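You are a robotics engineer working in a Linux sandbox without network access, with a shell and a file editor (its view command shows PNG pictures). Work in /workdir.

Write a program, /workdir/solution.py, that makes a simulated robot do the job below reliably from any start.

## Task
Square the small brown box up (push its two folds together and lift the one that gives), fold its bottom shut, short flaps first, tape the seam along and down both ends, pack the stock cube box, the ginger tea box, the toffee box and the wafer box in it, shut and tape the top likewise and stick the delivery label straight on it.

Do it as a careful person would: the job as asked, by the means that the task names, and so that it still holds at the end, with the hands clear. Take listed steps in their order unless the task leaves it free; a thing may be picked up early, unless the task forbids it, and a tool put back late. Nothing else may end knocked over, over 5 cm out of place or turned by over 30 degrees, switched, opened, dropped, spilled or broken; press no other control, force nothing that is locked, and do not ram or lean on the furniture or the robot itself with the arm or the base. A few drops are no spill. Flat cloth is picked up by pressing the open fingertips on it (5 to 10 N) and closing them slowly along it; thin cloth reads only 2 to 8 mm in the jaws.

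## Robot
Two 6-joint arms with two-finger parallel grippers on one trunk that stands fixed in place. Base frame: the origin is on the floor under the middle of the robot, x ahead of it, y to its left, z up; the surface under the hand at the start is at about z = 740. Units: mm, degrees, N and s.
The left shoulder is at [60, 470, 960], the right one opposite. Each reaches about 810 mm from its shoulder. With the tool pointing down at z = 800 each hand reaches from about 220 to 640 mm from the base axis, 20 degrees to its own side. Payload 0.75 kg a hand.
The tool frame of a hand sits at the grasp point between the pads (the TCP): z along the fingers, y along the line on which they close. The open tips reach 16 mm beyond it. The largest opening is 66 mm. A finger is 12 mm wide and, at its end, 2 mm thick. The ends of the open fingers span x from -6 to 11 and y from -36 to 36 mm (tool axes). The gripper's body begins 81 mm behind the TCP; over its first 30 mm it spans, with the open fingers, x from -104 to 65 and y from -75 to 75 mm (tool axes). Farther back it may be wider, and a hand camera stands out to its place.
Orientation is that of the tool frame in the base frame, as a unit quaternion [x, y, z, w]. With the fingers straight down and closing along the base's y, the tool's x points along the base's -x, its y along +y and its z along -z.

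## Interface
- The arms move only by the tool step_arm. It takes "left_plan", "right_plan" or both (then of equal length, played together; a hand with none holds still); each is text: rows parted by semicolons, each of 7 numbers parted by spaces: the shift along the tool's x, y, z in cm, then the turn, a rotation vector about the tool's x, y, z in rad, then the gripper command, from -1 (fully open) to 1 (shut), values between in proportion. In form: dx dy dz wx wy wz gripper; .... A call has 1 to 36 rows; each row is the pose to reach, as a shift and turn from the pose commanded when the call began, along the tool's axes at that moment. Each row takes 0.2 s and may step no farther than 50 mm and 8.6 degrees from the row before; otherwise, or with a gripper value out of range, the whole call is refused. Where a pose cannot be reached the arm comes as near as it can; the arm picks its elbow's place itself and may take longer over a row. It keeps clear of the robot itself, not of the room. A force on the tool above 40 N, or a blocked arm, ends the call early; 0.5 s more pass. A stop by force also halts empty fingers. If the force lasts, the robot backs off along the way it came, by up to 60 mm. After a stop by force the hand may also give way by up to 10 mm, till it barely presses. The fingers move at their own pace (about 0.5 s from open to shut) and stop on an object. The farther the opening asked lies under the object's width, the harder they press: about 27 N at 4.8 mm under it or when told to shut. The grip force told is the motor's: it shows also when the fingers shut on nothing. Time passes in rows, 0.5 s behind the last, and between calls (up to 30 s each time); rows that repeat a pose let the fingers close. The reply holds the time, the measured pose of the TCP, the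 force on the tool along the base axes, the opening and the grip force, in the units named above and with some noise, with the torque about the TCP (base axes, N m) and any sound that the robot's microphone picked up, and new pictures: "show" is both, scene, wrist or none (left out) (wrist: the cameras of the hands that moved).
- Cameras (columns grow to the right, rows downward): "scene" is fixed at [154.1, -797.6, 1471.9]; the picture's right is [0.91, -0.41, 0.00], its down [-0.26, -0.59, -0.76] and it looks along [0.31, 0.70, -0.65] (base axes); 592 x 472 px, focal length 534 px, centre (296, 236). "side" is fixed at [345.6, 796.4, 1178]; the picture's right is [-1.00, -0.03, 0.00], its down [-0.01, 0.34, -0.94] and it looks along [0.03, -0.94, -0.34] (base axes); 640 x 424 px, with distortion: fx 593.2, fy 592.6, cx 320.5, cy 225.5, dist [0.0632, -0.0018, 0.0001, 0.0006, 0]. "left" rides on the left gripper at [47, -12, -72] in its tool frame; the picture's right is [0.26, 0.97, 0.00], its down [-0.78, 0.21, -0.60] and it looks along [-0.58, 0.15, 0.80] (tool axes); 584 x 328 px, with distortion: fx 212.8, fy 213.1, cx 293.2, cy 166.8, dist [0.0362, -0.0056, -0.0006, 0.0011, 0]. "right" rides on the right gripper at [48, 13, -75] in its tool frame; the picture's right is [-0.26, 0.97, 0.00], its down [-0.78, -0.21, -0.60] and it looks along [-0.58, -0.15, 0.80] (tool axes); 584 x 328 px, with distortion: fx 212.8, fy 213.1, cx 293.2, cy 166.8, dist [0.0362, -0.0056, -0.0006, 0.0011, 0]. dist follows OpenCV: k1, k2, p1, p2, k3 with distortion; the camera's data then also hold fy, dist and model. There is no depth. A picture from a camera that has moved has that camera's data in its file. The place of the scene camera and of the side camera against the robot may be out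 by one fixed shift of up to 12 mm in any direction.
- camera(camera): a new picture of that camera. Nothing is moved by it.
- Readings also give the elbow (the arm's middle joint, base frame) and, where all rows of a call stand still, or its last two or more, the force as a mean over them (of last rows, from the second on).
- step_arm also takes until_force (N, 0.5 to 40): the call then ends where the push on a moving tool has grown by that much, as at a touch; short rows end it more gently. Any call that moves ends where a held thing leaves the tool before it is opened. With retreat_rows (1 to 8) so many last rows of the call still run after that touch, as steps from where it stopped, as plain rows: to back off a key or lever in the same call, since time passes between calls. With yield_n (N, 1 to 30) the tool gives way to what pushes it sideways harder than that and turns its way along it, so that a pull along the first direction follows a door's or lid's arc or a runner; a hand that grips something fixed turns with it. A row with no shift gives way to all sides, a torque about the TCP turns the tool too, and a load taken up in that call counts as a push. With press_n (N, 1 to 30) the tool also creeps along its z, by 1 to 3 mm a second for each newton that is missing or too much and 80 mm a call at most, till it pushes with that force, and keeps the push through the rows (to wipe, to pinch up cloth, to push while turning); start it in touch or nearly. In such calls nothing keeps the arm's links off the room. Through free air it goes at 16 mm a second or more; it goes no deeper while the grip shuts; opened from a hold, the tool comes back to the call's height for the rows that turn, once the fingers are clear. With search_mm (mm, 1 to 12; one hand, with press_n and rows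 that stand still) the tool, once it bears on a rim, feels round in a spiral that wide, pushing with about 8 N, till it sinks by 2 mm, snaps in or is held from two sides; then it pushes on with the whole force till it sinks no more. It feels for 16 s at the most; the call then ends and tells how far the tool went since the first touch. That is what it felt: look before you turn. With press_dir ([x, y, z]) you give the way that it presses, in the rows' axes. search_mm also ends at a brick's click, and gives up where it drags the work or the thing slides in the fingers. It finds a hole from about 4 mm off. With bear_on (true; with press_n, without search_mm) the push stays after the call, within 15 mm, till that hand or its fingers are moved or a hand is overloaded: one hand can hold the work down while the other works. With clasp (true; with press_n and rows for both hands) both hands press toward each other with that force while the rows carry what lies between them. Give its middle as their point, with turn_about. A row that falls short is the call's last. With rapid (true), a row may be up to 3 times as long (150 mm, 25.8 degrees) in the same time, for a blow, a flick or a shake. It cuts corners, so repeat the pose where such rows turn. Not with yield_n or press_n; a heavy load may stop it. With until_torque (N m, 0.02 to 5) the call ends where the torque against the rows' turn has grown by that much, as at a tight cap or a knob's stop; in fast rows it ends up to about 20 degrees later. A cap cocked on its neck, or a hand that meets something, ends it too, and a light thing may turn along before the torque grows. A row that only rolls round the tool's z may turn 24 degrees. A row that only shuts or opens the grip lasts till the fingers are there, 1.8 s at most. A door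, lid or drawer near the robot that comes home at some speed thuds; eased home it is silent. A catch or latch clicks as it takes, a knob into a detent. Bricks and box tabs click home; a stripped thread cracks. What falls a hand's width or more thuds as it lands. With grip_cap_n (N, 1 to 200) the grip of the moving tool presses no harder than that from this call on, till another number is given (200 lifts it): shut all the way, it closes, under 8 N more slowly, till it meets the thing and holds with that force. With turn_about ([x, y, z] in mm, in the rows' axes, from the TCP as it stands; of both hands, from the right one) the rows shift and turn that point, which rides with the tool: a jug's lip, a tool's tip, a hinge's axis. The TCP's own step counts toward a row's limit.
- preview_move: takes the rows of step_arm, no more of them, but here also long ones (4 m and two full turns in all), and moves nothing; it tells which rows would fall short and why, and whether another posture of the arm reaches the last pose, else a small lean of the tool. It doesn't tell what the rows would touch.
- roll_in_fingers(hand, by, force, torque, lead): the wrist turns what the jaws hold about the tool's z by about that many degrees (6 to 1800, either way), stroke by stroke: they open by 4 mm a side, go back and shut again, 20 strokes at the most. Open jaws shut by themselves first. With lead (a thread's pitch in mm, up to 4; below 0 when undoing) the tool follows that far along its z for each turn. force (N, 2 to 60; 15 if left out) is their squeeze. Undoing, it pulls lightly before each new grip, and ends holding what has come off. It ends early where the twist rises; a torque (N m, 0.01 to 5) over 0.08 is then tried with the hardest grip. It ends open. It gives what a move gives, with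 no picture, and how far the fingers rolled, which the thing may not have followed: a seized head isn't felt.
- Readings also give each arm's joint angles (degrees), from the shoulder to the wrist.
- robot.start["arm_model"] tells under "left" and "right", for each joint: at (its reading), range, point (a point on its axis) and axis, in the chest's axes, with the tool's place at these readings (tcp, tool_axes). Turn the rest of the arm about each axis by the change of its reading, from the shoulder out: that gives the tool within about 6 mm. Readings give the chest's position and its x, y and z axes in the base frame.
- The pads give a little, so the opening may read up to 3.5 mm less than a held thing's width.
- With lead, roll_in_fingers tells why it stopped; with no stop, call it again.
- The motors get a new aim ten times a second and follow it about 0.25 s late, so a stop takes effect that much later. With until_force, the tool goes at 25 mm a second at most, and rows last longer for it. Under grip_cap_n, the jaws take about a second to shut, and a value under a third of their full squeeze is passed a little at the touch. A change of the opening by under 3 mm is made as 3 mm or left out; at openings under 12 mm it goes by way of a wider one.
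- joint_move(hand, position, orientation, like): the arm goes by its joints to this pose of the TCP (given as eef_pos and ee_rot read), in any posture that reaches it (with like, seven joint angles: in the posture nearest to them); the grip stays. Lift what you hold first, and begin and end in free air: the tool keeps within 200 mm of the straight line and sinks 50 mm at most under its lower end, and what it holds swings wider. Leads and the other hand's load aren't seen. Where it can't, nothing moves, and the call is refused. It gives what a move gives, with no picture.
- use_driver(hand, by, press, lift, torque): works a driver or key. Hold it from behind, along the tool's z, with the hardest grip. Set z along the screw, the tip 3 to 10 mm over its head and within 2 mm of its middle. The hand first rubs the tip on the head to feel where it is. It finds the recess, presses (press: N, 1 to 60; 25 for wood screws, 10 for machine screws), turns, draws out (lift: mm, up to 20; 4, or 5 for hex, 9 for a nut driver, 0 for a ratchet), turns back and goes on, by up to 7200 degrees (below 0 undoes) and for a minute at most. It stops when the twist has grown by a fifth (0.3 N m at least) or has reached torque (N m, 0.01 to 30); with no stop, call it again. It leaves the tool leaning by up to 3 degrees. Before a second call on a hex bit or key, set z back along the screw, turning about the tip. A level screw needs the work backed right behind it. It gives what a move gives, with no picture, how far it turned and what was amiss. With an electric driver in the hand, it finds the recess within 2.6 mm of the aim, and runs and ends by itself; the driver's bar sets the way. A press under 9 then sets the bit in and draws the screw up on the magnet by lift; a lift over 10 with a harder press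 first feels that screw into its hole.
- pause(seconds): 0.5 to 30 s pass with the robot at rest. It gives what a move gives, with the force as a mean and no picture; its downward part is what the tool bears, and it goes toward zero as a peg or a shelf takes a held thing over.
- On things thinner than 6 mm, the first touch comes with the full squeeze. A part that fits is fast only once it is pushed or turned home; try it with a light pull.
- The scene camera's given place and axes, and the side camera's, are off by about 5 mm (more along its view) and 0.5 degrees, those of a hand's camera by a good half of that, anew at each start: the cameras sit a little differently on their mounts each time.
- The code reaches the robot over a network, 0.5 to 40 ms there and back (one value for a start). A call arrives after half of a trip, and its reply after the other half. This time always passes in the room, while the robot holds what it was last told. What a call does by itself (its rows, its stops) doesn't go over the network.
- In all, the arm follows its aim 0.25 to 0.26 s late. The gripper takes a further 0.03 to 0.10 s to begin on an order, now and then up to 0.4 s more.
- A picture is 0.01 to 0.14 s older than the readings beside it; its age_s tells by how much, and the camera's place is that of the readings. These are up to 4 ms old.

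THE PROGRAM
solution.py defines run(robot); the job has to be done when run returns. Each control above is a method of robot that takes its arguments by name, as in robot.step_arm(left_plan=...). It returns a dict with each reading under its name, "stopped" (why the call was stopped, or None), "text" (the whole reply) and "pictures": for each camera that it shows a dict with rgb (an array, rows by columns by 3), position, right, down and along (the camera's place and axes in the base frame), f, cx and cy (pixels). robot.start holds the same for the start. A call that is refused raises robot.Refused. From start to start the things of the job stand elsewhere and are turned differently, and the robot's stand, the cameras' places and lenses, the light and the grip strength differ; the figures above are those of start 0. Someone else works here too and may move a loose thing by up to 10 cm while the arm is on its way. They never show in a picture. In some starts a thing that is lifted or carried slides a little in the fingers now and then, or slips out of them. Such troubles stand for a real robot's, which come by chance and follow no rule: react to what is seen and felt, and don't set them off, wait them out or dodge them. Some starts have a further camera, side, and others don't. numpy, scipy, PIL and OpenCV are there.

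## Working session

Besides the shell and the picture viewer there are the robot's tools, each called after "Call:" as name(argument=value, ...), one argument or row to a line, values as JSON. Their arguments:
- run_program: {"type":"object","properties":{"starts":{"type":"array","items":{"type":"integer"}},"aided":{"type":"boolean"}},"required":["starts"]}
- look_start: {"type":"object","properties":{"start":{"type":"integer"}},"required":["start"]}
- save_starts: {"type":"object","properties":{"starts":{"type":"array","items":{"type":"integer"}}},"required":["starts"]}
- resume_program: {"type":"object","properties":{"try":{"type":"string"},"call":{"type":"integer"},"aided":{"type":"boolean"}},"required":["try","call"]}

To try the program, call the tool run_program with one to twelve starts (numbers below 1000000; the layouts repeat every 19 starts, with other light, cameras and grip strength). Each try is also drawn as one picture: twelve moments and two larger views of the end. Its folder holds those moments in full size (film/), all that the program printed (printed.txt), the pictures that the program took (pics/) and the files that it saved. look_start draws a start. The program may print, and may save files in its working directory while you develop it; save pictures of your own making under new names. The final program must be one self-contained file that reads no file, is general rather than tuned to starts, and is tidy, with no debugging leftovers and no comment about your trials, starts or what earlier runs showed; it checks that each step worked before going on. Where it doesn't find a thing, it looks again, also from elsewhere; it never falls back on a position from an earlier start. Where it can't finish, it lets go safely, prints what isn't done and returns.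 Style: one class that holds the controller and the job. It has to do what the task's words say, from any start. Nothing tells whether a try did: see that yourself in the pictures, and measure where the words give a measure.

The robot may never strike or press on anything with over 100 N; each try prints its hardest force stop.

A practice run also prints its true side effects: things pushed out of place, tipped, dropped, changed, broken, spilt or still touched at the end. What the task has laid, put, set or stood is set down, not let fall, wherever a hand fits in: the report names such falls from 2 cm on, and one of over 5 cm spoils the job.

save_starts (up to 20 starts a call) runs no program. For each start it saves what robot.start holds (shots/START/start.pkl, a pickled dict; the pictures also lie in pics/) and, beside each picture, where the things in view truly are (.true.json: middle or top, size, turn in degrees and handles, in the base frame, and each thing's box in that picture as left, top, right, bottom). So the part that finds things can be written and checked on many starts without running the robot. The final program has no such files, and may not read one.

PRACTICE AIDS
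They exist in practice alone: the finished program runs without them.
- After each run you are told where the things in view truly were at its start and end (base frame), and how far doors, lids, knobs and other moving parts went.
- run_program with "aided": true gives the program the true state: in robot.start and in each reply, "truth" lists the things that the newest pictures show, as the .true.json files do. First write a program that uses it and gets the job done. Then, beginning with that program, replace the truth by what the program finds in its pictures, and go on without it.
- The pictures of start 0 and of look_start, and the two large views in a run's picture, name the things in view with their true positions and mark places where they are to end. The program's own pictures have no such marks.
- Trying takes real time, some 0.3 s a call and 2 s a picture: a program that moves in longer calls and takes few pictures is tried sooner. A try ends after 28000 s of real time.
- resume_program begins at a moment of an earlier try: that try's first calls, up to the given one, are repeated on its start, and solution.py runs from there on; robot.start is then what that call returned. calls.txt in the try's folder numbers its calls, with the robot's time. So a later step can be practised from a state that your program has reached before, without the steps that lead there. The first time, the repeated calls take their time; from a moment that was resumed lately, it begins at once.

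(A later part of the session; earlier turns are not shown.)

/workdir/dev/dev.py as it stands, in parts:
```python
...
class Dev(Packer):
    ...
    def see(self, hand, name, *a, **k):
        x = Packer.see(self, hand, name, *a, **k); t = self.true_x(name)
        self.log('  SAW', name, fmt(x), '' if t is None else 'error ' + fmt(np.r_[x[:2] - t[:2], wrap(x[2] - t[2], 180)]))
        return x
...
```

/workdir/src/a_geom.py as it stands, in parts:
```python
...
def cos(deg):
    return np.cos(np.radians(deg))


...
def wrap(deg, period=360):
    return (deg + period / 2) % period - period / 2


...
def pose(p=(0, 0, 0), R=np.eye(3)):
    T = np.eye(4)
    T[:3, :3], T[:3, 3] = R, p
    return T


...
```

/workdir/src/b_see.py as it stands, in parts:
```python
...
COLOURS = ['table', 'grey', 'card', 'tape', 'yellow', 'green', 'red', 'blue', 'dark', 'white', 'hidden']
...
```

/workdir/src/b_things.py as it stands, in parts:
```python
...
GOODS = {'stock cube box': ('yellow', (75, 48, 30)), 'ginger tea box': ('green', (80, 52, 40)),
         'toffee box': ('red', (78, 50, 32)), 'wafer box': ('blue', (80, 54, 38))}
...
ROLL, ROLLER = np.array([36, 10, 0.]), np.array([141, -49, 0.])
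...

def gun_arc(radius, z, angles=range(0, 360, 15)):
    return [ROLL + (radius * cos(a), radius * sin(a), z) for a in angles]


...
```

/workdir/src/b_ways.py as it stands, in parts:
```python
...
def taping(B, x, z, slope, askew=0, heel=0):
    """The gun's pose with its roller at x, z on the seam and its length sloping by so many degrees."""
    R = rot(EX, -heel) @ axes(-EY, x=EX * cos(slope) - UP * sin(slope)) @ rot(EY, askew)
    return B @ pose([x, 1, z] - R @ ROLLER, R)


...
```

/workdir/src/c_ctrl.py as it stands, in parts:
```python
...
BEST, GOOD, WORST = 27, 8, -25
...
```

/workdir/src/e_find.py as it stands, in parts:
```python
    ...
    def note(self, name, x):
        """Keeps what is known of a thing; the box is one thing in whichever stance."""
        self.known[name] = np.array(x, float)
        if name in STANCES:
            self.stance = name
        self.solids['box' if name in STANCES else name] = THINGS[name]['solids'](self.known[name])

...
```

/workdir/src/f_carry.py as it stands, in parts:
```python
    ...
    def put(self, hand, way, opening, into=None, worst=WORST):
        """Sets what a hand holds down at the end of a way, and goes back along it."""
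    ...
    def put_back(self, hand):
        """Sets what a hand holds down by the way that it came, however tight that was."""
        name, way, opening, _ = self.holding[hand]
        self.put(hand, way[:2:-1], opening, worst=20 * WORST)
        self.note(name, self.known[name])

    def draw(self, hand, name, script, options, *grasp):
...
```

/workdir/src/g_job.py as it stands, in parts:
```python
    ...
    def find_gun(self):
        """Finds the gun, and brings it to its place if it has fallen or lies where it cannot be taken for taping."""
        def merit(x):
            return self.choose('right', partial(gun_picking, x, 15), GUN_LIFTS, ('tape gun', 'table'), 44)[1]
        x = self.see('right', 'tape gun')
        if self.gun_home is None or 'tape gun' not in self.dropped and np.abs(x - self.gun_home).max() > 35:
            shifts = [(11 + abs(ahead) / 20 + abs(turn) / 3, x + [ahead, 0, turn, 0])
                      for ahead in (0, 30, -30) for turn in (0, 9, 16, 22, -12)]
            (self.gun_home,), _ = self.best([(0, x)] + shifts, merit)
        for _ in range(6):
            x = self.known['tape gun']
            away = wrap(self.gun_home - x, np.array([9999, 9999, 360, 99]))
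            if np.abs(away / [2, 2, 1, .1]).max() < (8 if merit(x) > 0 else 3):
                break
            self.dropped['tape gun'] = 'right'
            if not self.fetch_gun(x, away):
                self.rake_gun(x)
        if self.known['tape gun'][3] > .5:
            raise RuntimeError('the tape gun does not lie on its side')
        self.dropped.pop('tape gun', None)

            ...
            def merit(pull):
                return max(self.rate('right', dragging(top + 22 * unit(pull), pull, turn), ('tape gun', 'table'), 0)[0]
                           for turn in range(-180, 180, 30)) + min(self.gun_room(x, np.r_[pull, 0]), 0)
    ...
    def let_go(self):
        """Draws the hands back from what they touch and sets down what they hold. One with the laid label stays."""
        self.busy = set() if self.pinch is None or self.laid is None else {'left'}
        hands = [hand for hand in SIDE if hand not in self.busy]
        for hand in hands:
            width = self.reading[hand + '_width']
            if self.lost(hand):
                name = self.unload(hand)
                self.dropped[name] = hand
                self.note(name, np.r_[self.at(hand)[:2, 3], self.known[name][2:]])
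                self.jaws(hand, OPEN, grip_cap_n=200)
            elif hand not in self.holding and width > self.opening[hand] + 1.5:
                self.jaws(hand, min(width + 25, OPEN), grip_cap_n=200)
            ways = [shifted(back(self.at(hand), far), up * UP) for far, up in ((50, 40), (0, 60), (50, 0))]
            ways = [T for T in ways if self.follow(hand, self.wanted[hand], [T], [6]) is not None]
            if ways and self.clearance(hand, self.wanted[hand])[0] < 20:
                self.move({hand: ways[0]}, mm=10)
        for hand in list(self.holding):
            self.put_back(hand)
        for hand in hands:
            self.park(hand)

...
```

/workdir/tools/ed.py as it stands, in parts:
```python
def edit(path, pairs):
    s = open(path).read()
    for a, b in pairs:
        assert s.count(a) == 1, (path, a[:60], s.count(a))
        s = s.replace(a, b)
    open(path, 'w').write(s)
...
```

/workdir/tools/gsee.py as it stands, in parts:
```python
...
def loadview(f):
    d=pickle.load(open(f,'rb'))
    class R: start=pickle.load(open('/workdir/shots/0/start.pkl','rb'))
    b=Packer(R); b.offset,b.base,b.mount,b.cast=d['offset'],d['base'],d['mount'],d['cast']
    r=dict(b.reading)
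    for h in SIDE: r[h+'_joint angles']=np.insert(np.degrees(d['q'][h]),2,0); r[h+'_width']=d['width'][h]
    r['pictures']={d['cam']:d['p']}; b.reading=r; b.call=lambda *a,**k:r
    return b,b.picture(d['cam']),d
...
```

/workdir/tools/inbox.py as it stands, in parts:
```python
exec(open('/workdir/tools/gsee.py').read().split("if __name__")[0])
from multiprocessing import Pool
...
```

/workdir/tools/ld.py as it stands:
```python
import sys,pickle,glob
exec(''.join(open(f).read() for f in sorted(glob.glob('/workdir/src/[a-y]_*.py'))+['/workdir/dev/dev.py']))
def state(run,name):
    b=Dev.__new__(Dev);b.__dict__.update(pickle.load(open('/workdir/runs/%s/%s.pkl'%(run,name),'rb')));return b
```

View /workdir/view/tape_111_0.png

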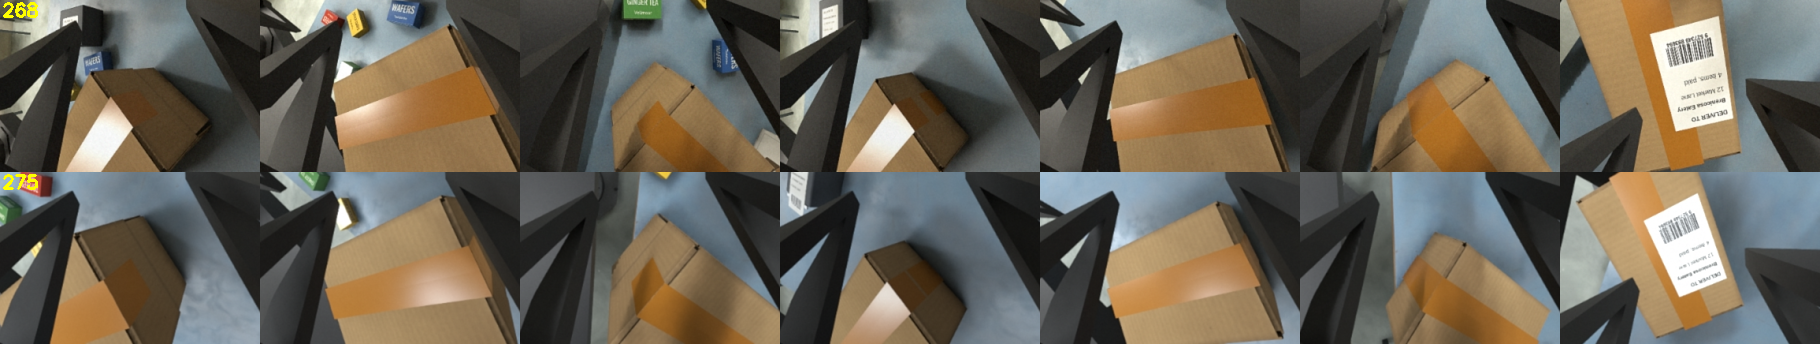

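```bash
cd /workdir && ./lg 111_start268 60 112 | cut -c1-200; ./lg 111_start268 575 600 | cut -c1-200
```

```text
60 square/lay_out/make_room/cleared/<genexpr>/shift_goods/put/settle:1475 L [265 79 818] e[-2 -2 -1] F[0 -1 1] w51.2 ginge [258 76 801] y15 t1
61 square/lay_out/make_room/cleared/<genexpr>/shift_goods/put:1476 L [265 79 779] e[-2 -1 2] F[1 -2 2] w51.2 ginge [258 77 761] y16 t1
62 square/lay_out/make_room/cleared/<genexpr>/shift_goods/put/jaws:1478 L [265 80 778] e[-3 -1 1] F[0 0 0] g0
63 square/lay_out/make_room/cleared/<genexpr>/shift_goods/put:1479 L [265 80 886] e[-3 -1 -1] F[0 1 -4]
fit 65 square/lay_out/make_room/cleared/<genexpr>/shift_goods/lift_goods/take/see/fit:1326 [399.4 -19.9 21. 0. ] hits [57] of [57] doubt 0.4
SAW stock cube box [399 -20 21 0] error [1 3 1]
67 square/lay_out/make_room/cleared/<genexpr>/shift_goods/lift_goods/take:1457 L [380 -18 810] e[1 2 2] F[-4 7 1]
68 square/lay_out/make_room/cleared/<genexpr>/shift_goods/lift_goods/take/settle:1458 L [384 -18 807] e[4 1 -1] F[-2 4 1]
fit 69 square/lay_out/make_room/cleared/<genexpr>/shift_goods/lift_goods/take/unmoved:1459 [399.5 -20. 20.9 0. ] hits [81] of [81] doubt 0.2
70 square/lay_out/make_room/cleared/<genexpr>/shift_goods/lift_goods/take:1460 L [391 -24 771] e[1 -2 3] F[-4 6 1]
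71 square/lay_out/make_room/cleared/<genexpr>/shift_goods/lift_goods/take/jaws:1461 L [394 -25 770] e[4 -3 3] F[-3 5 1] w48.7 g5 stock [400 -26 755] y-158 t0
72 square/lay_out/make_room/cleared/<genexpr>/shift_goods/lift_goods:1524 L [369 -17 874] e[-1 0 -1] F[1 0 -2] w48.5 stock [375 -17 859] y-157 t1
73 square/lay_out/make_room/cleared/<genexpr>/shift_goods/put/reach/travel:1110 L [395 152 882] e[0 1 2] F[4 -5 -2] w48.5 stock [397 156 867] y-118 t10
74 square/lay_out/make_room/cleared/<genexpr>/shift_goods/put:1474 L [397 150 815] e[2 -1 2] F[1 -1 2] w48.5 stock [400 155 800] y-118 t10
75 square/lay_out/make_room/cleared/<genexpr>/shift_goods/put/settle:1475 L [398 154 813] e[3 2 0] F[2 -1 1] w48.5 stock [401 158 798] y-118 t9
76 square/lay_out/make_room/cleared/<genexpr>/shift_goods/put:1476 L [397 155 771] e[2 3 0] F[0 -2 3] w48.1 stock [400 159 758] y-118 t6
77 square/lay_out/make_room/cleared/<genexpr>/shift_goods/put/jaws:1478 L [397 155 769] e[2 3 -1] F[1 0 0] g0 stock [400 159 755] y-118 t0
78 square/lay_out/make_room/cleared/<genexpr>/shift_goods/put:1479 L [395 153 879] e[0 2 -1] F[0 1 -2]
fit 80 see/fit:1326 [620.3 -94.6 85.3 0. ] hits [6] of [40] doubt 2.2
fit 82 see/fit:1326 [ 622.1 -104.2 108.6 1. ] hits [21 3] of [41 46] doubt 1.3
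fit 85 see/fit:1326 [610.5 -53.7 109.5 1. ] hits [9 36] of [33 45] doubt 0.5
SAW wafer box [610 -54 110 1] error [0 3 1]
TROUBLE 85 square the box RuntimeError('the wafer box has tipped over') ['square:1763', 'lay_out:1756', 'make_room:1745', 'draw_goods:1563', 'draw:1495', 'take:1452']
MARK T86 call 86
fit 90 see/fit:1326 [ 362.5 -272.1 -110.9] hits [114] of [166] doubt 0.4
SAW flat [362 -272 -111] error [5 0 1]
fit 92 see/fit:1326 [616.5 -82.7 109. 1. ] hits [18] of [43] doubt 0.9
fit 94 see/fit:1326 [606.9 -57.3 109.7 1. ] hits [18 30] of [55 48] doubt 0.5
fit 97 see/fit:1326 [607. -57.9 109.4 1. ] hits [27 14] of [46 41] doubt 0.7
fit 100 see/fit:1326 [612.9 -56.1 109.3 0. ] hits [27 29] of [42 38] doubt 0.8
SAW wafer box [613 -56 109 0] error [3 1 0]
TROUBLE 100 square the box RuntimeError('the wafer box has tipped over') ['square:1763', 'lay_out:1756', 'make_room:1745', 'draw_goods:1563', 'draw:1495', 'take:1452']
MARK T101 call 101
fit 105 see/fit:1326 [ 360. -273.4 -111.2] hits [135] of [156] doubt 0.3
SAW flat [360 -273 -111] error [2 -2 1]
fit 107 see/fit:1326 [626.4 -92.4 114.9 0. ] hits [12] of [45] doubt 2.2
fit 109 see/fit:1326 [611.5 -55.2 109.8 0. ] hits [26 25] of [67 42] doubt 0.5
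fit 112 see/fit:1326 [611.6 -56.2 110.1 0. ] hits [25 36] of [42 68] doubt 0.5
SAW wafer box [612 -56 110 0] error [2 1 1]
575 pack/put:1479 R [350 -250 976] e[0 -1 -6] F[1 0 -3] w58.6 stock [324 -207 762] y179 t0
MARK 8 call 576
fit 578 see/fit:1326 [ 379.9 -241.8 -1. -0.3 0.2 -17.1 1.4 -24.5] hits [85] of [98] doubt 0.7
SAW upright [380 -242 -1 0 0 -17 1 -25] error [6 5 0]
fit 580 see/fit:1326 [503.5 29.3 110.3 0. ] hits [32] of [44] doubt 0.7
SAW wafer box [504 29 110 0] error [1 4 0]
fit 582 see/fit:1326 [503.6 27.8 110.1 0. ] hits [53] of [64] doubt 0.5
SAW wafer box [504 28 110 0] error [1 3 0]
584 lift_goods/take:1457 L [475 35 814] e[-1 -2 3] F[-4 5 2] w65.5
585 take/settle:1458 L [478 35 813] e[2 -2 2] F[-3 3 1] w65.5
fit 586 take/unmoved:1459 [504.3 27.8 110.3 0. ] hits [72] of [78] doubt 0.3
587 lift_goods/take:1460 L [492 28 778] e[-5 -8 4] F[-12 7 5] w64.5
588 take/jaws:1461 L [499 29 781] e[2 -6 6] F[-6 5 3] w46.0 g4 wafer [513 27 759] y-71 t0
589 take/jaws:1465 L [493 26 777] e[-4 -10 3] F[-10 4 3] w65.1 g0
590 lift_goods/take:1466 L [458 37 872] e[1 -1 -1] F[3 -4 -2] wafer [513 30 759] y-71 t0
fit 592 see/fit:1326 [514.8 33.4 109.9 0. ] hits [58] of [66] doubt 0.4
SAW wafer box [515 33 110 0] error [2 3 1]
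TROUBLE 592 pack 4 of the goods RuntimeError('the left hand cannot get at its work') ['pack:1924', 'next_goods:1907', 'shift_goods:1586', 'lift_goods:1520', 'take:1456', 'plan:1445', 'reach:1107']
MARK T593 call 593
fit 597 see/fit:1326 [ 380.7 -242.2 -1.3 -1. -0.7 -17.7 1.5 -23.9] hits [78] of [98] doubt 0.5
SAW upright [381 -242 -1 -1 -1 -18 1 -24] error [7 4 0]
fit 599 see/fit:1326 [517.8 29.4 109.8 0. ] hits [31] of [68] doubt 0.5
```

```bash
cd /workdir && for d in runs/09[5-9]_* runs/1[01]*_*; do f=$d/printed.txt; [ -f $f ] && grep -H "^Could not" $f; done | sed -E 's#runs/##; s#/printed.txt##' | sed -E 's/^([^:]*):Could not (.*)$/\2 \t\1/; s/pack [0-9]/pack N/; s/the (stock cube|ginger tea|toffee|wafer) box/GOODS/; s/row [0-9]+/row N/; s/at [0-9]+ N/at N N/' | cut -c1-260 | awk -F'\t' '{k=substr($1,1,130); n[k]++; w[k]=w[k]" "$2} END{for(k in n) print n[k], k, "::", substr(w[k],1,150)}' | sort -rn
```

```text
54 find what has fallen: the tape gun is not to be seen.  ::  095_start222 102_start249 102_start249 102_start249 102_start249 102_start249 102_start249 102_start249 102_start249 102_start253 102_start253 102_st
31 let go: the right hand cannot get at its work.  ::  111_start273 111_start273 111_start273 111_start273 111_start273 111_start273 111_start273 111_start273 111_start273 111_start273 111_start273 111_st
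20 find what has fallen: GOODS is not to be seen.  ::  110_start267 110_start267 110_start267 110_start267 110_start267 110_start267 110_start267 110_start267 110_start267 110_start267 110_start267 110_st
9 pack N of the goods: a move was stopped in row N (left hand): the held thing left the tool; the commanded pose is now the measured ::  100_start243 101_start243 102_start250 107_start256 107_start256 110_start267 110_start271 110_start274 111_start275
6 shut and tape the top: a move was stopped in row N (right hand): the held thing left the tool; the commanded pose is now the measu ::  100_start243 102_start249 102_start253 107_start258 107_start260 107_start264
5 put the tape gun back: the tape gun is not to be seen.  ::  106_start249 106_start249 106_start249 106_start249 106_start249
4 square the box: GOODS has tipped over.  ::  097_start230 097_start230 111_start268 111_start268
4 shut and tape the top: the tape has gaps.  ::  095_start223 097_start228 101_start241 111_start267
4 shut and tape its bottom: the tape was not cut.  ::  095_start222 097_start222 102_start248 107_start256
4 shut and tape its bottom: the tape gun is not to be seen.  ::  097_start234 097_start234 097_start234 097_start234
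4 shut and tape its bottom: the long flap has jammed on a short one.  ::  107_start260 110_start267 110_start268 111_start273
4 pack N of the goods: a move was stopped in row N (right hand): the held thing left the tool; the commanded pose is now the measure ::  095_start210 095_start226 100_start243 110_start274
3 shut and tape the top: the box is not to be seen.  ::  111_start273 111_start273 111_start273
3 shut and tape its bottom: the tape has gaps.  ::  110_start268 111_start268 111_start268
3 shut and tape its bottom: a move was stopped in row N (right hand): the force on the tool passed its limit at N N (the readings ar ::  095_start222 095_start222 095_start222
3 pack N of the goods: the right hand cannot get at its work.  ::  095_start227 101_start241 102_start252
3 pack N of the goods: GOODS is not to be seen.  ::  110_start267 110_start267 110_start267
3 find what has fallen: a move was stopped in row N (right hand): the held thing left the tool; the commanded pose is now the measur ::  095_start222 095_start222 095_start222
2 square the box: the right hand cannot get at its work.  ::  100_start241 107_start263
2 shut and tape the top: the tape was not cut.  ::  110_start268 110_start268
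2 shut and tape the top: the right hand cannot get at its work.  ::  105_start249 111_start273
2 shut and tape the top: the long flap has jammed on a short one.  ::  097_start222 110_start268
2 shut and tape the top: an arm could not follow.  ::  110_start268 110_start275
2 shut and tape its bottom: the tape gun keeps slipping.  ::  098_start234 102_start248
2 shut and tape its bottom: a move was stopped in row N (right hand): the held thing left the tool; the commanded pose is now the me ::  095_start222 111_start267
2 shut and tape its bottom: a move is out of reach.  ::  100_start245 102_start253
2 pack N of the goods: GOODS has tipped over.  ::  095_start210 110_start271
2 find what has fallen: a move was stopped in row N (right hand): the force on the tool passed its limit at N N (the readings are fr ::  095_start222 095_start222
2 find the things: the pictures of the flat box do not agree.  ::  100_start243 100_start243
1 turn it over: the right arm could not follow.  ::  101_start241
1 turn it over: the left hand cannot get at its work.  ::  111_start267
1 stick the label on: the label is not to be seen.  ::  107_start263
1 square the box: a move was stopped in row N (left hand): the held thing left the tool; the commanded pose is now the measured one. ::  102_start253
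1 shut and tape the top: the tape gun is not to be seen.  ::  102_start249
1 shut and tape the top: the long flaps are not down.  ::  111_start273
1 shut and tape its bottom: the roller has caught on the box.  ::  097_start234
1 shut and tape its bottom: the long flaps are not down.  ::  101_start241
1 pack N of the goods: the left hand cannot get at its work.  ::  111_start268
1 pack N of the goods: the box has been moved.  ::  107_start263
1 pack N of the goods: GOODS is not in the box.  ::  110_start267
1 let go: a move was stopped in row N (right hand): the held thing left the tool; the commanded pose is now the measured one.  ::  097_start234
1 find what has fallen: the tape gun does not lie on its side.  ::  098_start234
```

```bash
cd /workdir && ls runs/111_start268/pics | sed -n 20,45p | tr '\n' ' '; cat tools/gsee.py; cat tools/mont.py; cat src/b_see.py src/d_look.py
```

```text
018_left.png 020_left.json 020_left.png 024_left.json 024_left.png 027_left.json 027_left.png 029_left.json 029_left.png 032_left.json 032_left.png 038_right.json 038_right.png 040_right.json 040_right.png 044_right.json 044_right.png 048_right.json 048_right.png 051_right.json 051_right.png 055_right.json 055_right.png 059_right.json 059_right.png 062_right.json # gsee.py run call...: finds the gun in these pictures, as if it had fallen
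exec(open('/workdir/tools/ld.py').read())
def loadview(f):
    d=pickle.load(open(f,'rb'))
    class R: start=pickle.load(open('/workdir/shots/0/start.pkl','rb'))
    b=Packer(R); b.offset,b.base,b.mount,b.cast=d['offset'],d['base'],d['mount'],d['cast']
    r=dict(b.reading)
    for h in SIDE: r[h+'_joint angles']=np.insert(np.degrees(d['q'][h]),2,0); r[h+'_width']=d['width'][h]
    r['pictures']={d['cam']:d['p']}; b.reading=r; b.call=lambda *a,**k:r
    return b,b.picture(d['cam']),d
if __name__=='__main__':
    ims=[]
    for f in sys.argv[1:]:
        b,v,d=loadview('/workdir/runs/%s.pk'%f); t0=time.process_time()
        g=[g for rest in range(4) for g in b.spot([v],'tape gun',(100,-900),(850,-100),np.arange(0,360,20),rest)]
        if not g: print(f,'no guess'); continue
        x,sure=b.fit([v],'tape gun',g); t=[t for t in d['truth'] if t['name']==GUN]
        m=THINGS['tape gun']['model']; r=b.refine([v],m,x,np.array(THINGS['tape gun']['spread']))
        print(f,len(g),fmt(x),sure,r[1],r[2],'cover',[int(b.cover([v],m(b.search([v],m,[a for a in g if a[3]==k],[20,20,10,0])))) for k in range(4)],'true',[(fmt(a['centre']),a['yaw'],a['tilt']) for a in t],'cpu %.1f'%(time.process_time()-t0))
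        im=np.clip(np.exp(v['logs'])-12,0,255).astype(np.uint8); px,gr=b.drawn([v],m(x))
        for look in gr:
            for rows in gr[look]: cv2.polylines(im,[cv2.convexHull(px[0][rows].astype(np.int32))],True,(0,255,0),1)
        pal=np.random.default_rng(3).integers(0,255,(20,3)).astype(np.uint8)
        for n,c in dict(red=(255,0,0),tape=(160,90,0),card=(220,180,120),grey=(128,128,128),dark=(30,30,30),table=(90,110,160),white=(255,255,255),hidden=(80,0,80)).items(): pal[COLOURS.index(n)]=c
        ims.append(np.hstack([im,pal[v['colours']]]))
    cv2.imwrite('/workdir/view/a.png',np.vstack(ims)[...,::-1])
import sys,pickle,numpy as np,cv2
def mont(ims,cols,out,scale=1.0,labels=None):
    h=max(i.shape[0] for i in ims);w=max(i.shape[1] for i in ims)
    rows=(len(ims)+cols-1)//cols
    M=np.zeros((rows*h,cols*w,3),np.uint8)
    for k,i in enumerate(ims):
        i=i.copy()
        if labels: cv2.putText(i,str(labels[k]),(5,20),0,0.6,(0,255,255),2)
        M[k//cols*h:k//cols*h+i.shape[0],k%cols*w:k%cols*w+i.shape[1]]=i
    if scale!=1: M=cv2.resize(M,None,fx=scale,fy=scale,interpolation=cv2.INTER_AREA if scale<1 else cv2.INTER_CUBIC)
    cv2.imwrite(out,M)
if __name__=='__main__':
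    out=sys.argv[1];cols=int(sys.argv[2]);sc=float(sys.argv[3]);fs=sys.argv[4:]
    mont([cv2.imread(f) for f in fs],cols,out,sc,[f.split('/')[-1][:-4] if 'shots' not in f else f.split('/')[1] for f in fs])

# ------------------------------------------------------------------ pictures

# Colours as log(R / G) and log(B / G). Dark and white are greys, told apart by their brightness.
COLOURS = ['table', 'grey', 'card', 'tape', 'yellow', 'green', 'red', 'blue', 'dark', 'white', 'hidden']
SWATCHES = np.array([(0, -.15, .08), (1, 0, -.04), (1, .02, -.12), (2, .18, -.32), (2, .26, -.45), (3, .38, -.8),
                     (3, .38, -.6), (4, .17, -1), (4, .1, -.62), (5, -.45, -.6), (5, -.25, -.32), (6, .9, -.2),
                     (6, .45, -.1), (7, -.38, .38)], np.float32)


def chroma(rgb, blur=.8):
    logs = np.log(cv2.GaussianBlur(rgb, (0, 0), blur) + 12)
    return logs[..., ::2] - logs[..., 1:2]


def colour_cast(rgb):
    """A camera's cast, told by the card in one of its pictures."""
    away = chroma(rgb).reshape(-1, 2) - SWATCHES[3, 1:]
    return .7 * np.median(np.vstack([away[np.linalg.norm(away, axis=1) < .14], np.zeros((300, 2), np.float32)]), 0)


def classify(rgb, cast, dazzled):
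    """The colour of each pixel, as its place in COLOURS. To a dazzled camera, card and table are nearly white."""
    hues = chroma(rgb) - cast
    distances = ((hues[:, :, None] - SWATCHES[:, 1:]) ** 2).sum(-1)
    colours = SWATCHES[distances.argmin(-1), 0].astype(np.uint8)
    light = cv2.GaussianBlur(rgb[..., 1], (0, 0), .8)
    table = np.median(np.append(light[(colours == 0) & (light > 70)], [130] * 500))
    colours[(colours < 2) & (light < .5 * table)] = COLOURS.index('dark')
    neutral = np.abs(hues - SWATCHES[1, 1:]).sum(-1) < .18
    colours[(colours < 2) & neutral & (light > min(1.3 * table, 220))] = COLOURS.index('white')
    if dazzled:
        pale = np.isin(colours, [COLOURS.index('grey'), COLOURS.index('white')]) & (light > 205)
        colours[pale] = np.where(hues[pale] @ [1, -1] > .08, COLOURS.index('card'), COLOURS.index('table'))
    return colours


def allow_for_shade(view, colour, cast):
    """Gives a colour to all pixels that have at least half its hue, however dark: so it looks inside the box."""
    card, own = (SWATCHES[SWATCHES[:, 0] == COLOURS.index(name)][0, 1:] + cast for name in ('card', colour))
    away = np.linalg.norm(np.dstack(view['layers'][:2]) - .9 * own - .1 * card, axis=2) / math.dist(own, card)
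    view['colours'][(away < .38) & (view['colours'] != COLOURS.index('hidden'))] = COLOURS.index(colour)


def evidence(view, look):
    """For each pixel 1, 0 or -1: it has a colour named in look before the slash, after it, or another."""
    if look not in view:
        own, doubtful = (np.isin(view['colours'], [COLOURS.index(name) for name in names.split()])
                         for names in (look + ' hidden').split('/'))
        size = 11 if look.startswith('white') else 5
        own = cv2.morphologyEx(own.astype(np.uint8), cv2.MORPH_CLOSE, np.ones((size, size)))
        if look != CARD:
            cv2.fillPoly(own, cv2.findContours(own, cv2.RETR_EXTERNAL, cv2.CHAIN_APPROX_SIMPLE)[0], 1)
        view[look] = np.where(own, 1, doubtful - 1).astype(np.float32)
    return view[look]


def project(view, camera, points):
    seen = (points - camera[:3, 3]) @ camera[:3, :3]
    return seen[:, :2] / np.maximum(seen[:, 2:], 15) * view['focus'] + view['centre']


def rays(view, pixels):
    """Directions of pixels in the camera's frame."""
    return unit(np.concatenate([(pixels - view['centre']) / view['focus'], np.ones_like(pixels[..., :1])], -1))


def outline(view, pixels, groups):
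    """The mask that convex shapes cover, and the corners round each. A group lists a shape's rows of pixels."""
    mask = np.zeros(view['colours'].shape, np.uint8)
    hulls = [group[cv2.convexHull(pixels[group].astype(np.float32), returnPoints=False)[:, 0]] for group in groups]
    for hull in hulls:
        cv2.fillConvexPoly(mask, np.rint(pixels[hull] * 8).astype(np.int32), 1, shift=3)
    return mask, hulls


def edges(view, look, pixels, groups, width):
    """Seeks the picture's edges across a model's outline.

    Gives A and b such that A @ pixels.ravel() - b are the distances to them, and the number of places sought.
    """
    mask, hulls = outline(view, pixels, groups)
    first, second = np.concatenate(hulls), np.concatenate([np.roll(hull, -1) for hull in hulls])
    counts = (np.linalg.norm(pixels[second] - pixels[first], axis=1) / 5).astype(int)
    share = np.concatenate([(np.arange(n) + .75) / (n + .5) for n in counts])[:, None]
    first, second = np.repeat(first, counts), np.repeat(second, counts)
    points = pixels[first] * (1 - share) + pixels[second] * share
    normals = unit(pixels[second] - pixels[first]) @ [[0, -1], [1, 0]]

    def across(image, steps, order=0):
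        return map_coordinates(image, (points[:, None] + steps[..., None] * normals[:, None]).T[::-1], order=order).T

    steps = np.arange(-width - 4., width + 5)
    profile = across(evidence(view, look), steps)
    sought = ~across(mask, np.array([2., 4.])).any(1) & (np.abs(profile[:, width + 2:width + 7]).min(1) > 0)
    step = np.lib.stride_tricks.sliding_window_view(profile, 8, 1) @ [1, 1, 1, 1, -1, -1, -1, -1]
    worth = np.where(step >= 6, np.cumsum(profile, 1)[:, 3:-4] - .5 * np.abs(steps[3:-4]), -999)
    found = steps[3:-4][worth.argmax(1)] + .5
    shades = np.stack([across(layer, found[:, None] + np.arange(-4., 5), 1) for layer in view['layers']], -1)
    slope = np.maximum((np.diff(shades, axis=1) * (shades[:, -2:-1] - shades[:, 1:2])).sum(-1), 1e-3) ** 3
    found += slope @ np.arange(-3.5, 4) / slope.sum(1)
    good = ~across(mask, np.array([2., 4.])).any(1) & (step.max(1, initial=0) >= 6)
    A = np.zeros((len(points), *pixels.shape))
    A[np.arange(len(A)), first], A[np.arange(len(A)), second] = normals * (1 - share), normals * share
    return A[good].reshape(-1, pixels.size), ((points * normals).sum(1) + found)[good], (sought | good).sum()


def grown(mask, pixels):
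    return cv2.dilate(mask.astype(np.uint8), cv2.getStructuringElement(cv2.MORPH_ELLIPSE, (2 * pixels + 1,) * 2)) > 0

    # -------------------------------------------------------------- looking

    def viewpoints(self, hand, target, distance, slant, ignore=(), headings=(0, 360), below=-17, count=300):
        """Postures from which the hand's camera has a free sight of a point, so many degrees below its axis."""
        found, chance, solids = [], self.random.uniform, self.obstacles(ignore)
        theirs, sizes = self.balls(OTHER[hand], self.wanted[OTHER[hand]])
        for _ in range(count):
            along = lean(rot(UP, chance(*headings)) @ EX, chance(*slant))
            eye = target - chance(*distance) * along
            camera = pose(eye, rot(along, chance(0, 360)) @ axes(along, x=EX) @ rot(EX, below))
            postures = [q for q in self.postures(hand, camera @ inv(self.mount[hand]))
                        if self.ease(q[None]) > 10 and abs(q[4]) > .35]
            sight = np.linspace(eye, target - 70 * along, 12)
            if postures and (np.linalg.norm(sight[:, None] - theirs, axis=2) - sizes).min() > 30 \
                    and all(block_distance(sight, solid).min() > 15 for solid in solids):
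                found += postures
        found = np.reshape(found, (-1, 6))
        return found[(self.clearance(hand, found, opening=OPEN) > 35) & (found[:, 2] < 2.5)] if len(found) else found

    def picture(self, hand):
        """A view from a hand's camera: straightened, sorted by colour, with the arms marked as hiding it."""
        shot = self.call('camera', camera=hand)['pictures'][hand]
        view = dict(hand=hand, joints=self.joints(hand), focus=np.array([shot['f'], shot.get('fy', shot['f'])]),
                    centre=np.array([shot['cx'], shot['cy']]) - .5)
        lens = np.vstack([np.column_stack([np.diag(view['focus']), view['centre']]), UP])
        rgb = cv2.undistort(shot['rgb'], lens, np.array(shot.get('dist', [0] * 5), float)).astype(np.float32)
        colours = view['colours'] = classify(rgb, self.cast.setdefault(hand, colour_cast(rgb)), hand in self.dazzled)
        fingers = np.vstack([(FINGER + [0, self.reading[hand + '_width'] / 2, 0]) * [1, s, 1] for s in (1, -1)])
        fingers = outline(view, project(view, self.mount[hand], fingers), np.arange(len(fingers)).reshape(2, -1))[0]
        other, (height, width) = OTHER[hand], colours.shape
        centres, radii = self.balls(other, self.joints(other), held=np.zeros((0, 4)))
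        centres = apply(inv(self.camera(view)), centres[0])
        sight = rays(view, np.stack(np.meshgrid(np.arange(1.5, width, 4), np.arange(1.5, height, 4)), -1))
        beside = np.sqrt(np.abs((centres ** 2).sum(1) - np.maximum(sight @ centres.T, 0) ** 2)) - radii
        beside = cv2.resize(beside.min(-1), (width, height))
        plain = grown(~grown(~np.isin(colours, [COLOURS.index('grey'), COLOURS.index('dark')]) & (fingers == 0), 2), 3)
        vivid = np.isin(colours, [COLOURS.index(name) for name in ('yellow', 'green', 'red', 'blue')])
        hidden = ~vivid & ((fingers > 0) | (beside < -2)) | plain & (grown(fingers, 20) | (beside < 30))
        colours[hidden | grown(rgb.max(-1) == 0, 2)] = COLOURS.index('hidden')
        return dict(view, logs=np.log(cv2.GaussianBlur(rgb, (0, 0), 1) + 12),
                    layers=[*cv2.split(chroma(rgb, .4)), rgb[..., 1] / 500])

    def camera(self, view):
        return self.tool(view['hand'], view['joints']) @ self.mount[view['hand']]

    def shows(self, view, points, colours):
        """For each of some points, whether a view has one of these colours there."""
        pixels = project(view, self.camera(view), points).T[::-1]
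        found = map_coordinates(view['colours'], pixels, order=0, cval=COLOURS.index('hidden'))
        return np.isin(found, [COLOURS.index(colour) for colour in colours.split()])

    def drawn(self, views, model):
        """The pixels of a model's corners in each view, and for each look the rows of its shapes."""
        shapes = [shape for look in model for shape in model[look]]
        rows = iter(np.split(np.arange(sum(map(len, shapes))), np.cumsum([len(shape) for shape in shapes])))
        pixels = np.array([project(view, self.camera(view), np.vstack(shapes)) for view in views])
        return pixels, {look: [next(rows) for _ in model[look]] for look in model}

    def cover(self, views, model):
        """The sum of the evidence that a model covers."""
        pixels, groups = self.drawn(views, model)
        total = 0
        for (view, seen), look in itertools.product(zip(views, pixels), groups):
            mask = outline(view, seen, groups[look])[0]
            total += cv2.mean(evidence(view, look), mask)[0] * cv2.countNonZero(mask)
        return total

    def search(self, views, model, guesses, steps):
        """The parameters, climbed to from the best of some guesses, with which a model covers most evidence.

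        Those from the fifth on are the angles of flaps, which may hardly show: they change only for a clear gain.
        """
        def worth(x):
            return self.cover(views, model(x)) - np.minimum(40 * np.abs(x - guesses[0])[4:], 350).sum()
        results = []
        for score, x in sorted(((worth(x), x) for x in guesses), key=lambda r: -r[0])[:3]:
            for scale in (1, .5, .25, .12):
                before = None
                while before != score:
                    before = score
                    for step in np.vstack([np.diag(steps), -np.diag(steps)]) * scale:
                        trial = worth(x + step) if step.any() else score
                        if trial > score + 2:
                            score, x = trial, x + step
            results.append((score, np.array(x, float)))
        return max(results, key=lambda r: r[0])[1]

    def refine(self, views, model, x, spread, prior=None, widths=(10, 6, 3, 2)):
        """Fits a model's outline to the edges in the views.

        Gives its numbers, for each view how many edge points it hit and sought, and how unsure each number is.
        """
        prior = x if prior is None else prior
        for width in widths:
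            pixels, groups = self.drawn(views, model(x))
            slopes = np.stack([self.drawn(views, model(x + d))[0] - pixels for d in .01 * np.eye(len(x))], -1) / .01
            found = [(k, *edges(view, look, pixels[k], groups[look], width))
                     for k, view in enumerate(views) for look in groups]
            misses = np.concatenate([A @ pixels[k].ravel() - b for k, A, b, _ in found])
            J = np.vstack([A @ slopes[k].reshape(-1, len(x)) for k, A, _, _ in found])
            step, stiff = np.zeros(len(x)), (max(width / 3, 1) / np.array(spread, float)) ** 2
            for scale in (1, .5, .3, .25, .25):
                weighted = J.T / (1 + ((misses + J @ step) / (scale * width)) ** 2)
                step = -np.linalg.solve(weighted @ J + np.diag(stiff), weighted @ misses + stiff * (x - prior))
            x = x + step
        owners = np.concatenate([[k] * len(b) for k, _, b, _ in found]).astype(int)
        hits = np.bincount(owners, np.abs(misses + J @ step) < 1.5, len(views))
        sought = np.bincount([k for k, *_ in found], [sought for *_, sought in found])
        return x, hits, sought, np.sqrt(np.diag(np.linalg.inv(weighted @ J + np.diag(stiff))))

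    def blobs(self, views, look, height, low, high):
        """Where patches of a look lie at some height, within these bounds of x and y."""
        found = []
        for view in views:
            camera = self.camera(view)
            patches = cv2.erode((evidence(view, look) > 0).astype(np.uint8), None)
            _, _, stats, middles = cv2.connectedComponentsWithStats(patches)
            for sight in rays(view, middles[1:][stats[1:, 4] > 40]) @ camera[:3, :3].T:
                point = (camera[:3, 3] + sight * (height - camera[2, 3]) / min(sight[2], -.01))[:2]
                if (point > low).all() and (point < high).all():
                    found.append(point)
        return found
```

```bash
cd /workdir && ls runs/111_start268/*.pk | head -50 | tr '\n' ' ' | sed 's#runs/111_start268/##g'; cat > tools/goodsee.py <<'EOF'
# goodsee.py name run/file...: picture and colours with the true outline of one of the goods
import sys
args=sys.argv[1:]; sys.argv=sys.argv[:1]
__name__='x'
exec(open('/workdir/tools/gsee.py').read())
name=[n for n in GOODS if n.startswith(args[0])][0]; ims=[]
for f in args[1:]:
    b,v,d=loadview('/workdir/runs/%s.pk'%f)
    t=[t for t in d['truth'] if t['name']==name]
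    im=np.clip(np.exp(v['logs'])-12,0,255).astype(np.uint8)
    pal=np.random.default_rng(3).integers(0,255,(20,3)).astype(np.uint8)
    for n,c in dict(red=(255,0,0),tape=(160,90,0),card=(220,180,120),grey=(128,128,128),dark=(30,30,30),table=(90,110,160),white=(255,255,255),hidden=(80,0,80),blue=(0,0,255),green=(0,200,0),yellow=(255,255,0)).items(): pal[COLOURS.index(n)]=c
    cl=pal[v['colours']]
    ims.append(np.hstack([im,cl]))
cv2.imwrite('/workdir/view/a.png',np.vstack(ims)[...,::-1])
EOF
```

```text
004.pk 005.pk 007.pk 008.pk 012.pk 014.pk 016.pk 019.pk 021.pk 023.pk 025.pk 029.pk 031.pk 034.pk 037.pk 039.pk 042.pk 045.pk 047.pk 049.pk 053.pk 065.pk 069.pk 080.pk 082.pk 085.pk 086.pk 090.pk 092.pk 094.pk 097.pk 100.pk 101.pk 105.pk 107.pk 109.pk 112.pk 116.pk 125.pk 127.pk 130.pk 133.pk 143.pk 145.pk 149.pk 162.pk 163.pk 173.pk 175.pk 181.pk 
```

```bash
cd /workdir && python3 tools/goodsee.py wafer 111_start268/080 111_start268/085 111_start268/094 111_start268/109
```

```text
(no output)
```

View /workdir/view/a.png

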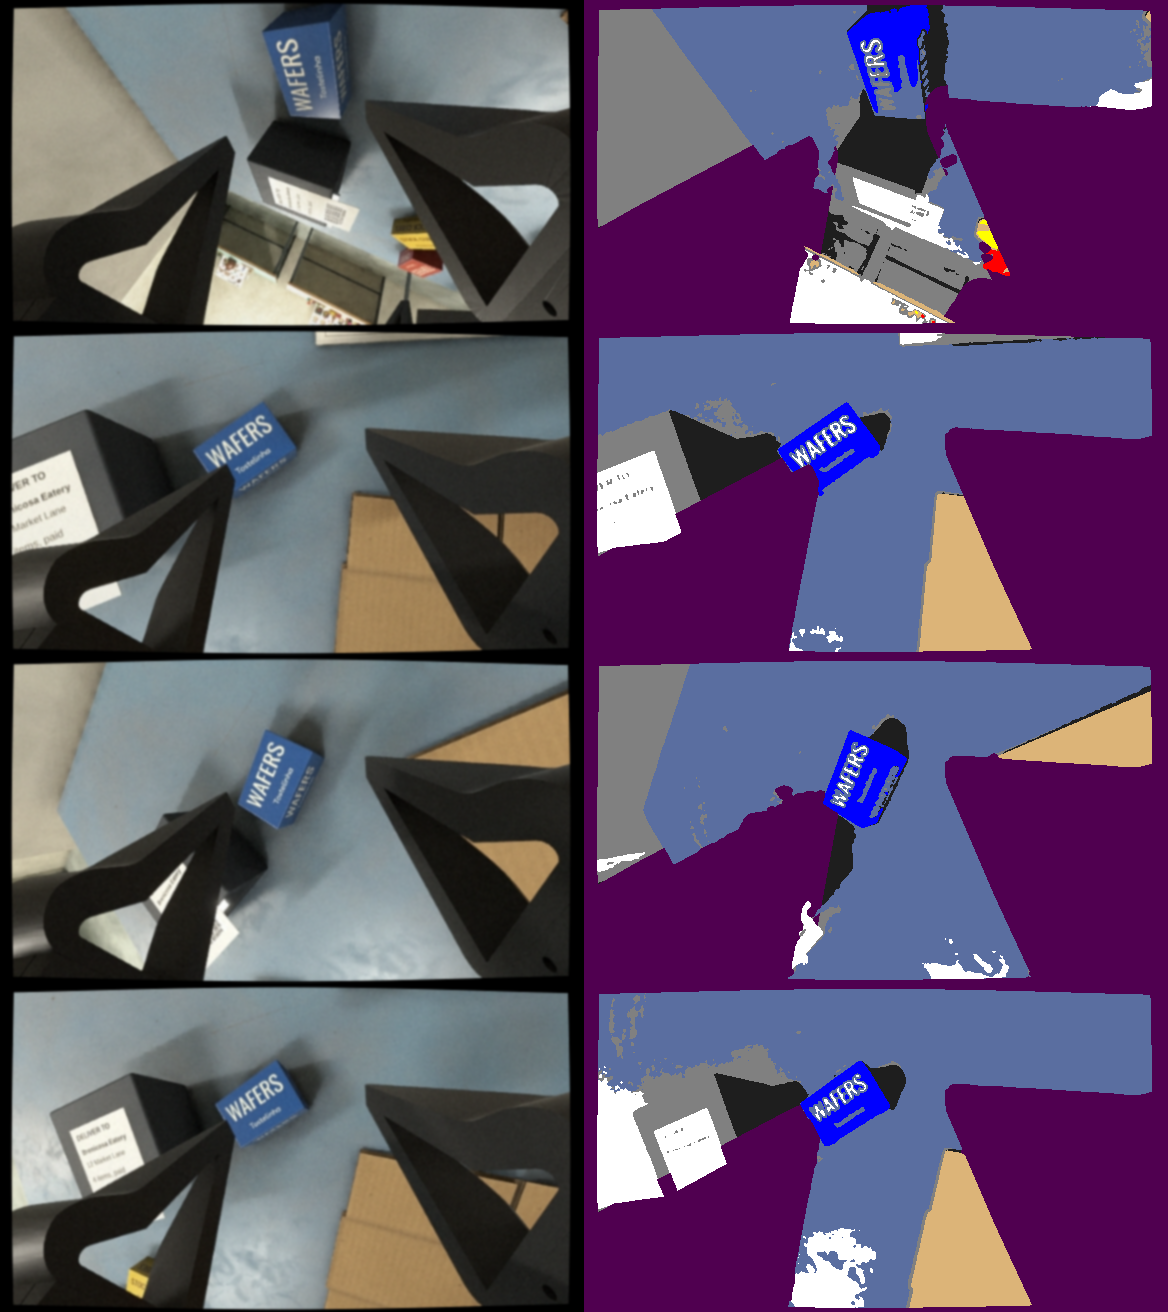

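```bash
cd /workdir && cp -r src bak/src111b && python3 - <<'EOF'
exec(open('tools/ed.py').read())
edit('src/f_carry.py',[('''        """Sets what a hand holds down by the way that it came, however tight that was."""
        name, way, opening, _ = self.holding[hand]
        self.put(hand, way[:2:-1], opening, worst=20 * WORST)
        self.note(name, self.known[name])
''','''        """Sets what a hand holds down by the way that it came. A gun that comes to lie elsewhere counts as fallen."""
        name, way, opening, _ = self.holding[hand]
        place = self.known[name]
        self.put(hand, way[:2:-1], opening, worst=20 * WORST)
        self.note(name, place)
        if astray(self.see(hand, name, here=True) - place) > 10 and name == 'tape gun':
            self.dropped[name] = hand
'''),('''        self.put_back(hand)
        self.see(hand, name, here=True)
''','''        self.put_back(hand)
''')])
edit('src/g_job.py',[('''            if np.abs(away / [2, 2, 1, .1]).max() < (8 if merit(x) > 0 else 3):''','''            if astray(away) < (8 if merit(x) > 0 else 3):''')])
edit('src/b_things.py',[('''def gun_arc(''','''def astray(step):
    """How much a step changes the numbers of a thing that lies loose: one for 2 mm, for a degree or so."""
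    return max(np.abs(step[:2]).max() / 2, abs(wrap(step[2])), 20 * abs(round(step[3])))


def gun_arc(''')])
edit('src/b_ways.py',[('''    return B @ pose([x, 1, z] - R @ ROLLER, R)''','''    return B @ pose([x, 3 + 4 * abs(cos(slope)), z] - R @ ROLLER, R)''')])
EOF
grep -n "def wrap" -A3 src/a_geom.py; sed -n '/^def taping(/,/^def taping_steps/p' src/b_ways.py; cat mk2.sh; cat dev/dev.py | head -110
```

```text
38:def wrap(deg, period=360):
39-    return (deg + period / 2) % period - period / 2
40-
41-
def taping(B, x, z, slope, askew=0, heel=0):
    """The gun's pose with its roller at x, z on the seam and its length sloping by so many degrees."""
    R = rot(EX, -heel) @ axes(-EY, x=EX * cos(slope) - UP * sin(slope)) @ rot(EY, askew)
    return B @ pose([x, 3 + 4 * abs(cos(slope)), z] - R @ ROLLER, R)


def taping_steps(stance, grip):
#!/bin/bash
cd /workdir; ./mk.sh src/[a-y]_*.py dev/dev.py "$@"

import pickle, copy, os, sys, time, json, glob, traceback
np.set_printoptions(precision=1, suppress=True, linewidth=200)
BOX = 'small brown box'; GUN = 'red tape gun'
def fmt(v): return '[' + ' '.join('%.0f' % a for a in np.ravel(v)) + ']'
def pad(b):
    b.__dict__.setdefault('laid', None); b.__dict__.setdefault('dazzled', set())
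    if 'tape gun' in b.known: b.known['tape gun'] = np.r_[b.known['tape gun'], 0][:4]
    if b.gun_home is not None: b.gun_home = np.r_[b.gun_home, 0][:4]
class Dev(Packer):
    """logging, truth and resume; every step stores the state so that resume=(try, k) goes on from step k"""
    def __init__(self, robot, resume=None, last=99, once=False):
        self.n = 0; self.truth = {}; self.k = 0
        Packer.__init__(self, robot) if not resume else None
        if resume:
            self.adrift = set(); self.seat = np.zeros(5); self.setbacks = 0
            self.__dict__.update(pickle.load(open('/workdir/runs/%s/m%s.pkl' % resume, 'rb'))); self.robot = robot
            pad(self)
            if isinstance(self.dropped, set): self.dropped = dict.fromkeys(self.dropped, 'right')
        else:
            for t in robot.start.get('truth') or []: self.truth[t['name']] = dict(t, n=0)
        self.troubled = resume and str(resume[1]).startswith('T')
        self.first, self.last, self.once = self.k, last, once
    def log(self, *a):
        open('log.txt', 'a').write(' '.join(' '.join(map(str, a)).split()) + '\n')
    def steps(self):
        return Packer.steps(self)[self.first:self.last + 1]
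    def attempt(self, what, step):
        names = [w for w, _ in Packer.steps(self)]
        if what in names:
            self.k = names.index(what)
            if not os.path.exists('m%d.pkl' % self.k): self.mark(self.k)
        def logged():
            try: step()
            except Exception as e:
                self.log('TROUBLE', self.n, what, repr(e)[:200], ['%s:%d' % (f.name, f.lineno) for f in traceback.extract_tb(sys.exc_info()[2])][1:]); raise
        ok = Packer.attempt(self, what, logged)
        if not ok:
            self.snap('scene'); self.mark('T%d' % self.n)
            if self.once: raise StopIteration
        return ok
    def work(self):
        if self.troubled: self.recover()
        try: Packer.work(self); self.k += 1; self.mark(self.k)
        except StopIteration: pass
    def where(self):
        f, out = sys._getframe(2), []
        while f and f.f_code.co_name != 'logged':
            if f.f_code.co_name not in ('play', 'call', 'both', '<listcomp>', '_run_module_as_main', '_run_code', '<module>') and f.f_lineno < Dev.__init__.__code__.co_firstlineno: out.append((f.f_code.co_name, f.f_lineno))
            f = f.f_back
        return '/'.join(n for n, _ in out[::-1]) + (':%d' % out[min(1, len(out) - 1)][1] if out else '')
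    def call(self, control, **a):
        self.n += 1
        r = Packer.call(self, control, **a); moved = []
        for t in r.get('truth') or []:
            old = self.truth.get(t['name'], {}); ref = old.get('ref')
            if 'yaw' in t and (t['name'] == BOX or not t['name'].startswith(BOX)):
                now = np.r_[t['centre'], t['yaw'], t['tilt']]
                if ref is not None and np.abs(now - ref).max() > 1.5: moved.append(t['name']); ref = now
                if ref is None: ref = now
            self.truth[t['name']] = dict(t, n=self.n, ref=ref)
        if control == 'step_arm': self.tell(self.where(), [h[0] for h in SIDE if h + '_plan' in a], moved)
        elif control != 'camera': self.tell(self.where(), a.get('hand', 'r')[0], moved)
        else:
            if moved: self.tell('camera', '', moved)
            self.shot = r['pictures'][a['camera']]
            pickle.dump(dict(p=self.shot, cam=a['camera'], q={h: self.joints(h) for h in SIDE}, truth=r.get('truth'), offset=self.offset, base=self.base, mount=self.mount, cast=self.cast, known=self.known, stance=self.stance, where=self.where(), width={h: self.reading[h + '_width'] for h in SIDE}), open('%03d.pk' % self.n, 'wb'))
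        for line in r['text'].split('\n'):
            k = line.split(':')[0]
            if not (k.startswith(('left_', 'right_', 'chest', 'clock', 'taken', 'stops so far')) or 'allow a turn' in k): self.log('  >', self.n, line[:250])
        return r
    def rows(self, hand, path):
        pickle.dump((self.n + 1, hand, np.array(path), self.joints(hand)), open('paths.pkl', 'ab'))
        return Packer.rows(self, hand, path)
    def mark(self, name):
        d = {k: v for k, v in self.__dict__.items() if k not in ('robot', 'shot')}
        d['reading'] = {k: v for k, v in self.reading.items() if k != 'pictures'}
        pickle.dump(d, open('m%s.pkl' % name, 'wb')); self.log('MARK', name, 'call', self.n, 't=%.0f' % self.reading['clock'])
    def snap(self, cam):
        self.call('camera', camera=cam)
    def refine(self, *a, **k):
        r = Packer.refine(self, *a, **k)
        self.log('  fit', self.n, self.where(), np.round(r[0][:8], 1), 'hits', fmt(r[1]), 'of', fmt(r[2]), 'doubt %.1f' % r[3][:3].max())
        return r
    def see(self, hand, name, *a, **k):
        x = Packer.see(self, hand, name, *a, **k); t = self.true_x(name)
        self.log('  SAW', name, fmt(x), '' if t is None else 'error ' + fmt(np.r_[x[:2] - t[:2], wrap(x[2] - t[2], 180)]))
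        return x
    def taped(self, end, *a, **k):
        r = Packer.taped(self, end, *a, **k); self.log('  TAPED', end, r); return r
    def true_x(self, name):
        try:
            if name == 'flat': F = true_flat({n: t for n, t in self.truth.items() if t['n'] >= self.n - 1}); return np.r_[apply(F, [185, 0, 0])[:2], heading(F[:, 0])]
            if name in STANCES:
                T = self.true_box(2); return np.r_[T[:2, 3], self.truth[BOX]['yaw'] + (90 if name == 'tube' else 0)]
            t = self.truth[{'tape gun': GUN, 'feeder': 'delivery label', 'label': 'delivery label'}.get(name, name)]
            return np.r_[t['centre'][:2], t['yaw'] + (90 if name in ('feeder', 'label') else 0)]
        except Exception: return None
    def tell(self, tag, hands='lr', things=()):
        r = self.reading; s = '%d %s t=%.0f' % (self.n, tag, r['clock'])
        for h in SIDE:
            if h[0] in hands: s += ' | %s %s e%s F%s w%.1f' % (h[0].upper(), fmt(self.at(h)[:3, 3]), fmt(self.at(h)[:3, 3] - self.aim(h)[:3, 3]), fmt(r[h + '_contact_force']), r[h + '_width']) + (' g%.0f' % r[h + '_grasp_force'] if 'jaws' in tag else '')
        ang = {''.join(w[0] for w in n.split()[3:]): t['now'] for n, t in sorted(self.truth.items()) if 'now' in t and t['n'] == self.n}
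        old = self.__dict__.setdefault('ang', {}); ang = {k: v for k, v in ang.items() if abs(v - old.get(k, 0)) > 1.5}; old.update(ang)
        s += ' | ' + ' '.join('%s %.0f' % a for a in ang.items() if a[0] not in ('bw', 'rw') or 'lw' not in ang)
        for n in things:
            t = self.truth[n]; s += ' | %s %s y%d t%d' % (n[:5], fmt(t['centre']), t['yaw'], t['tilt'])
            if n == GUN and 'roll' in tag: s = s[:s.rindex('|') + 2] + gunpose(self)
        if 'roll' in tag: s += ' box %s' % (fmt(apply(inv(self.box()), self.true_box()[:3, 3])))
        self.log(s)
```

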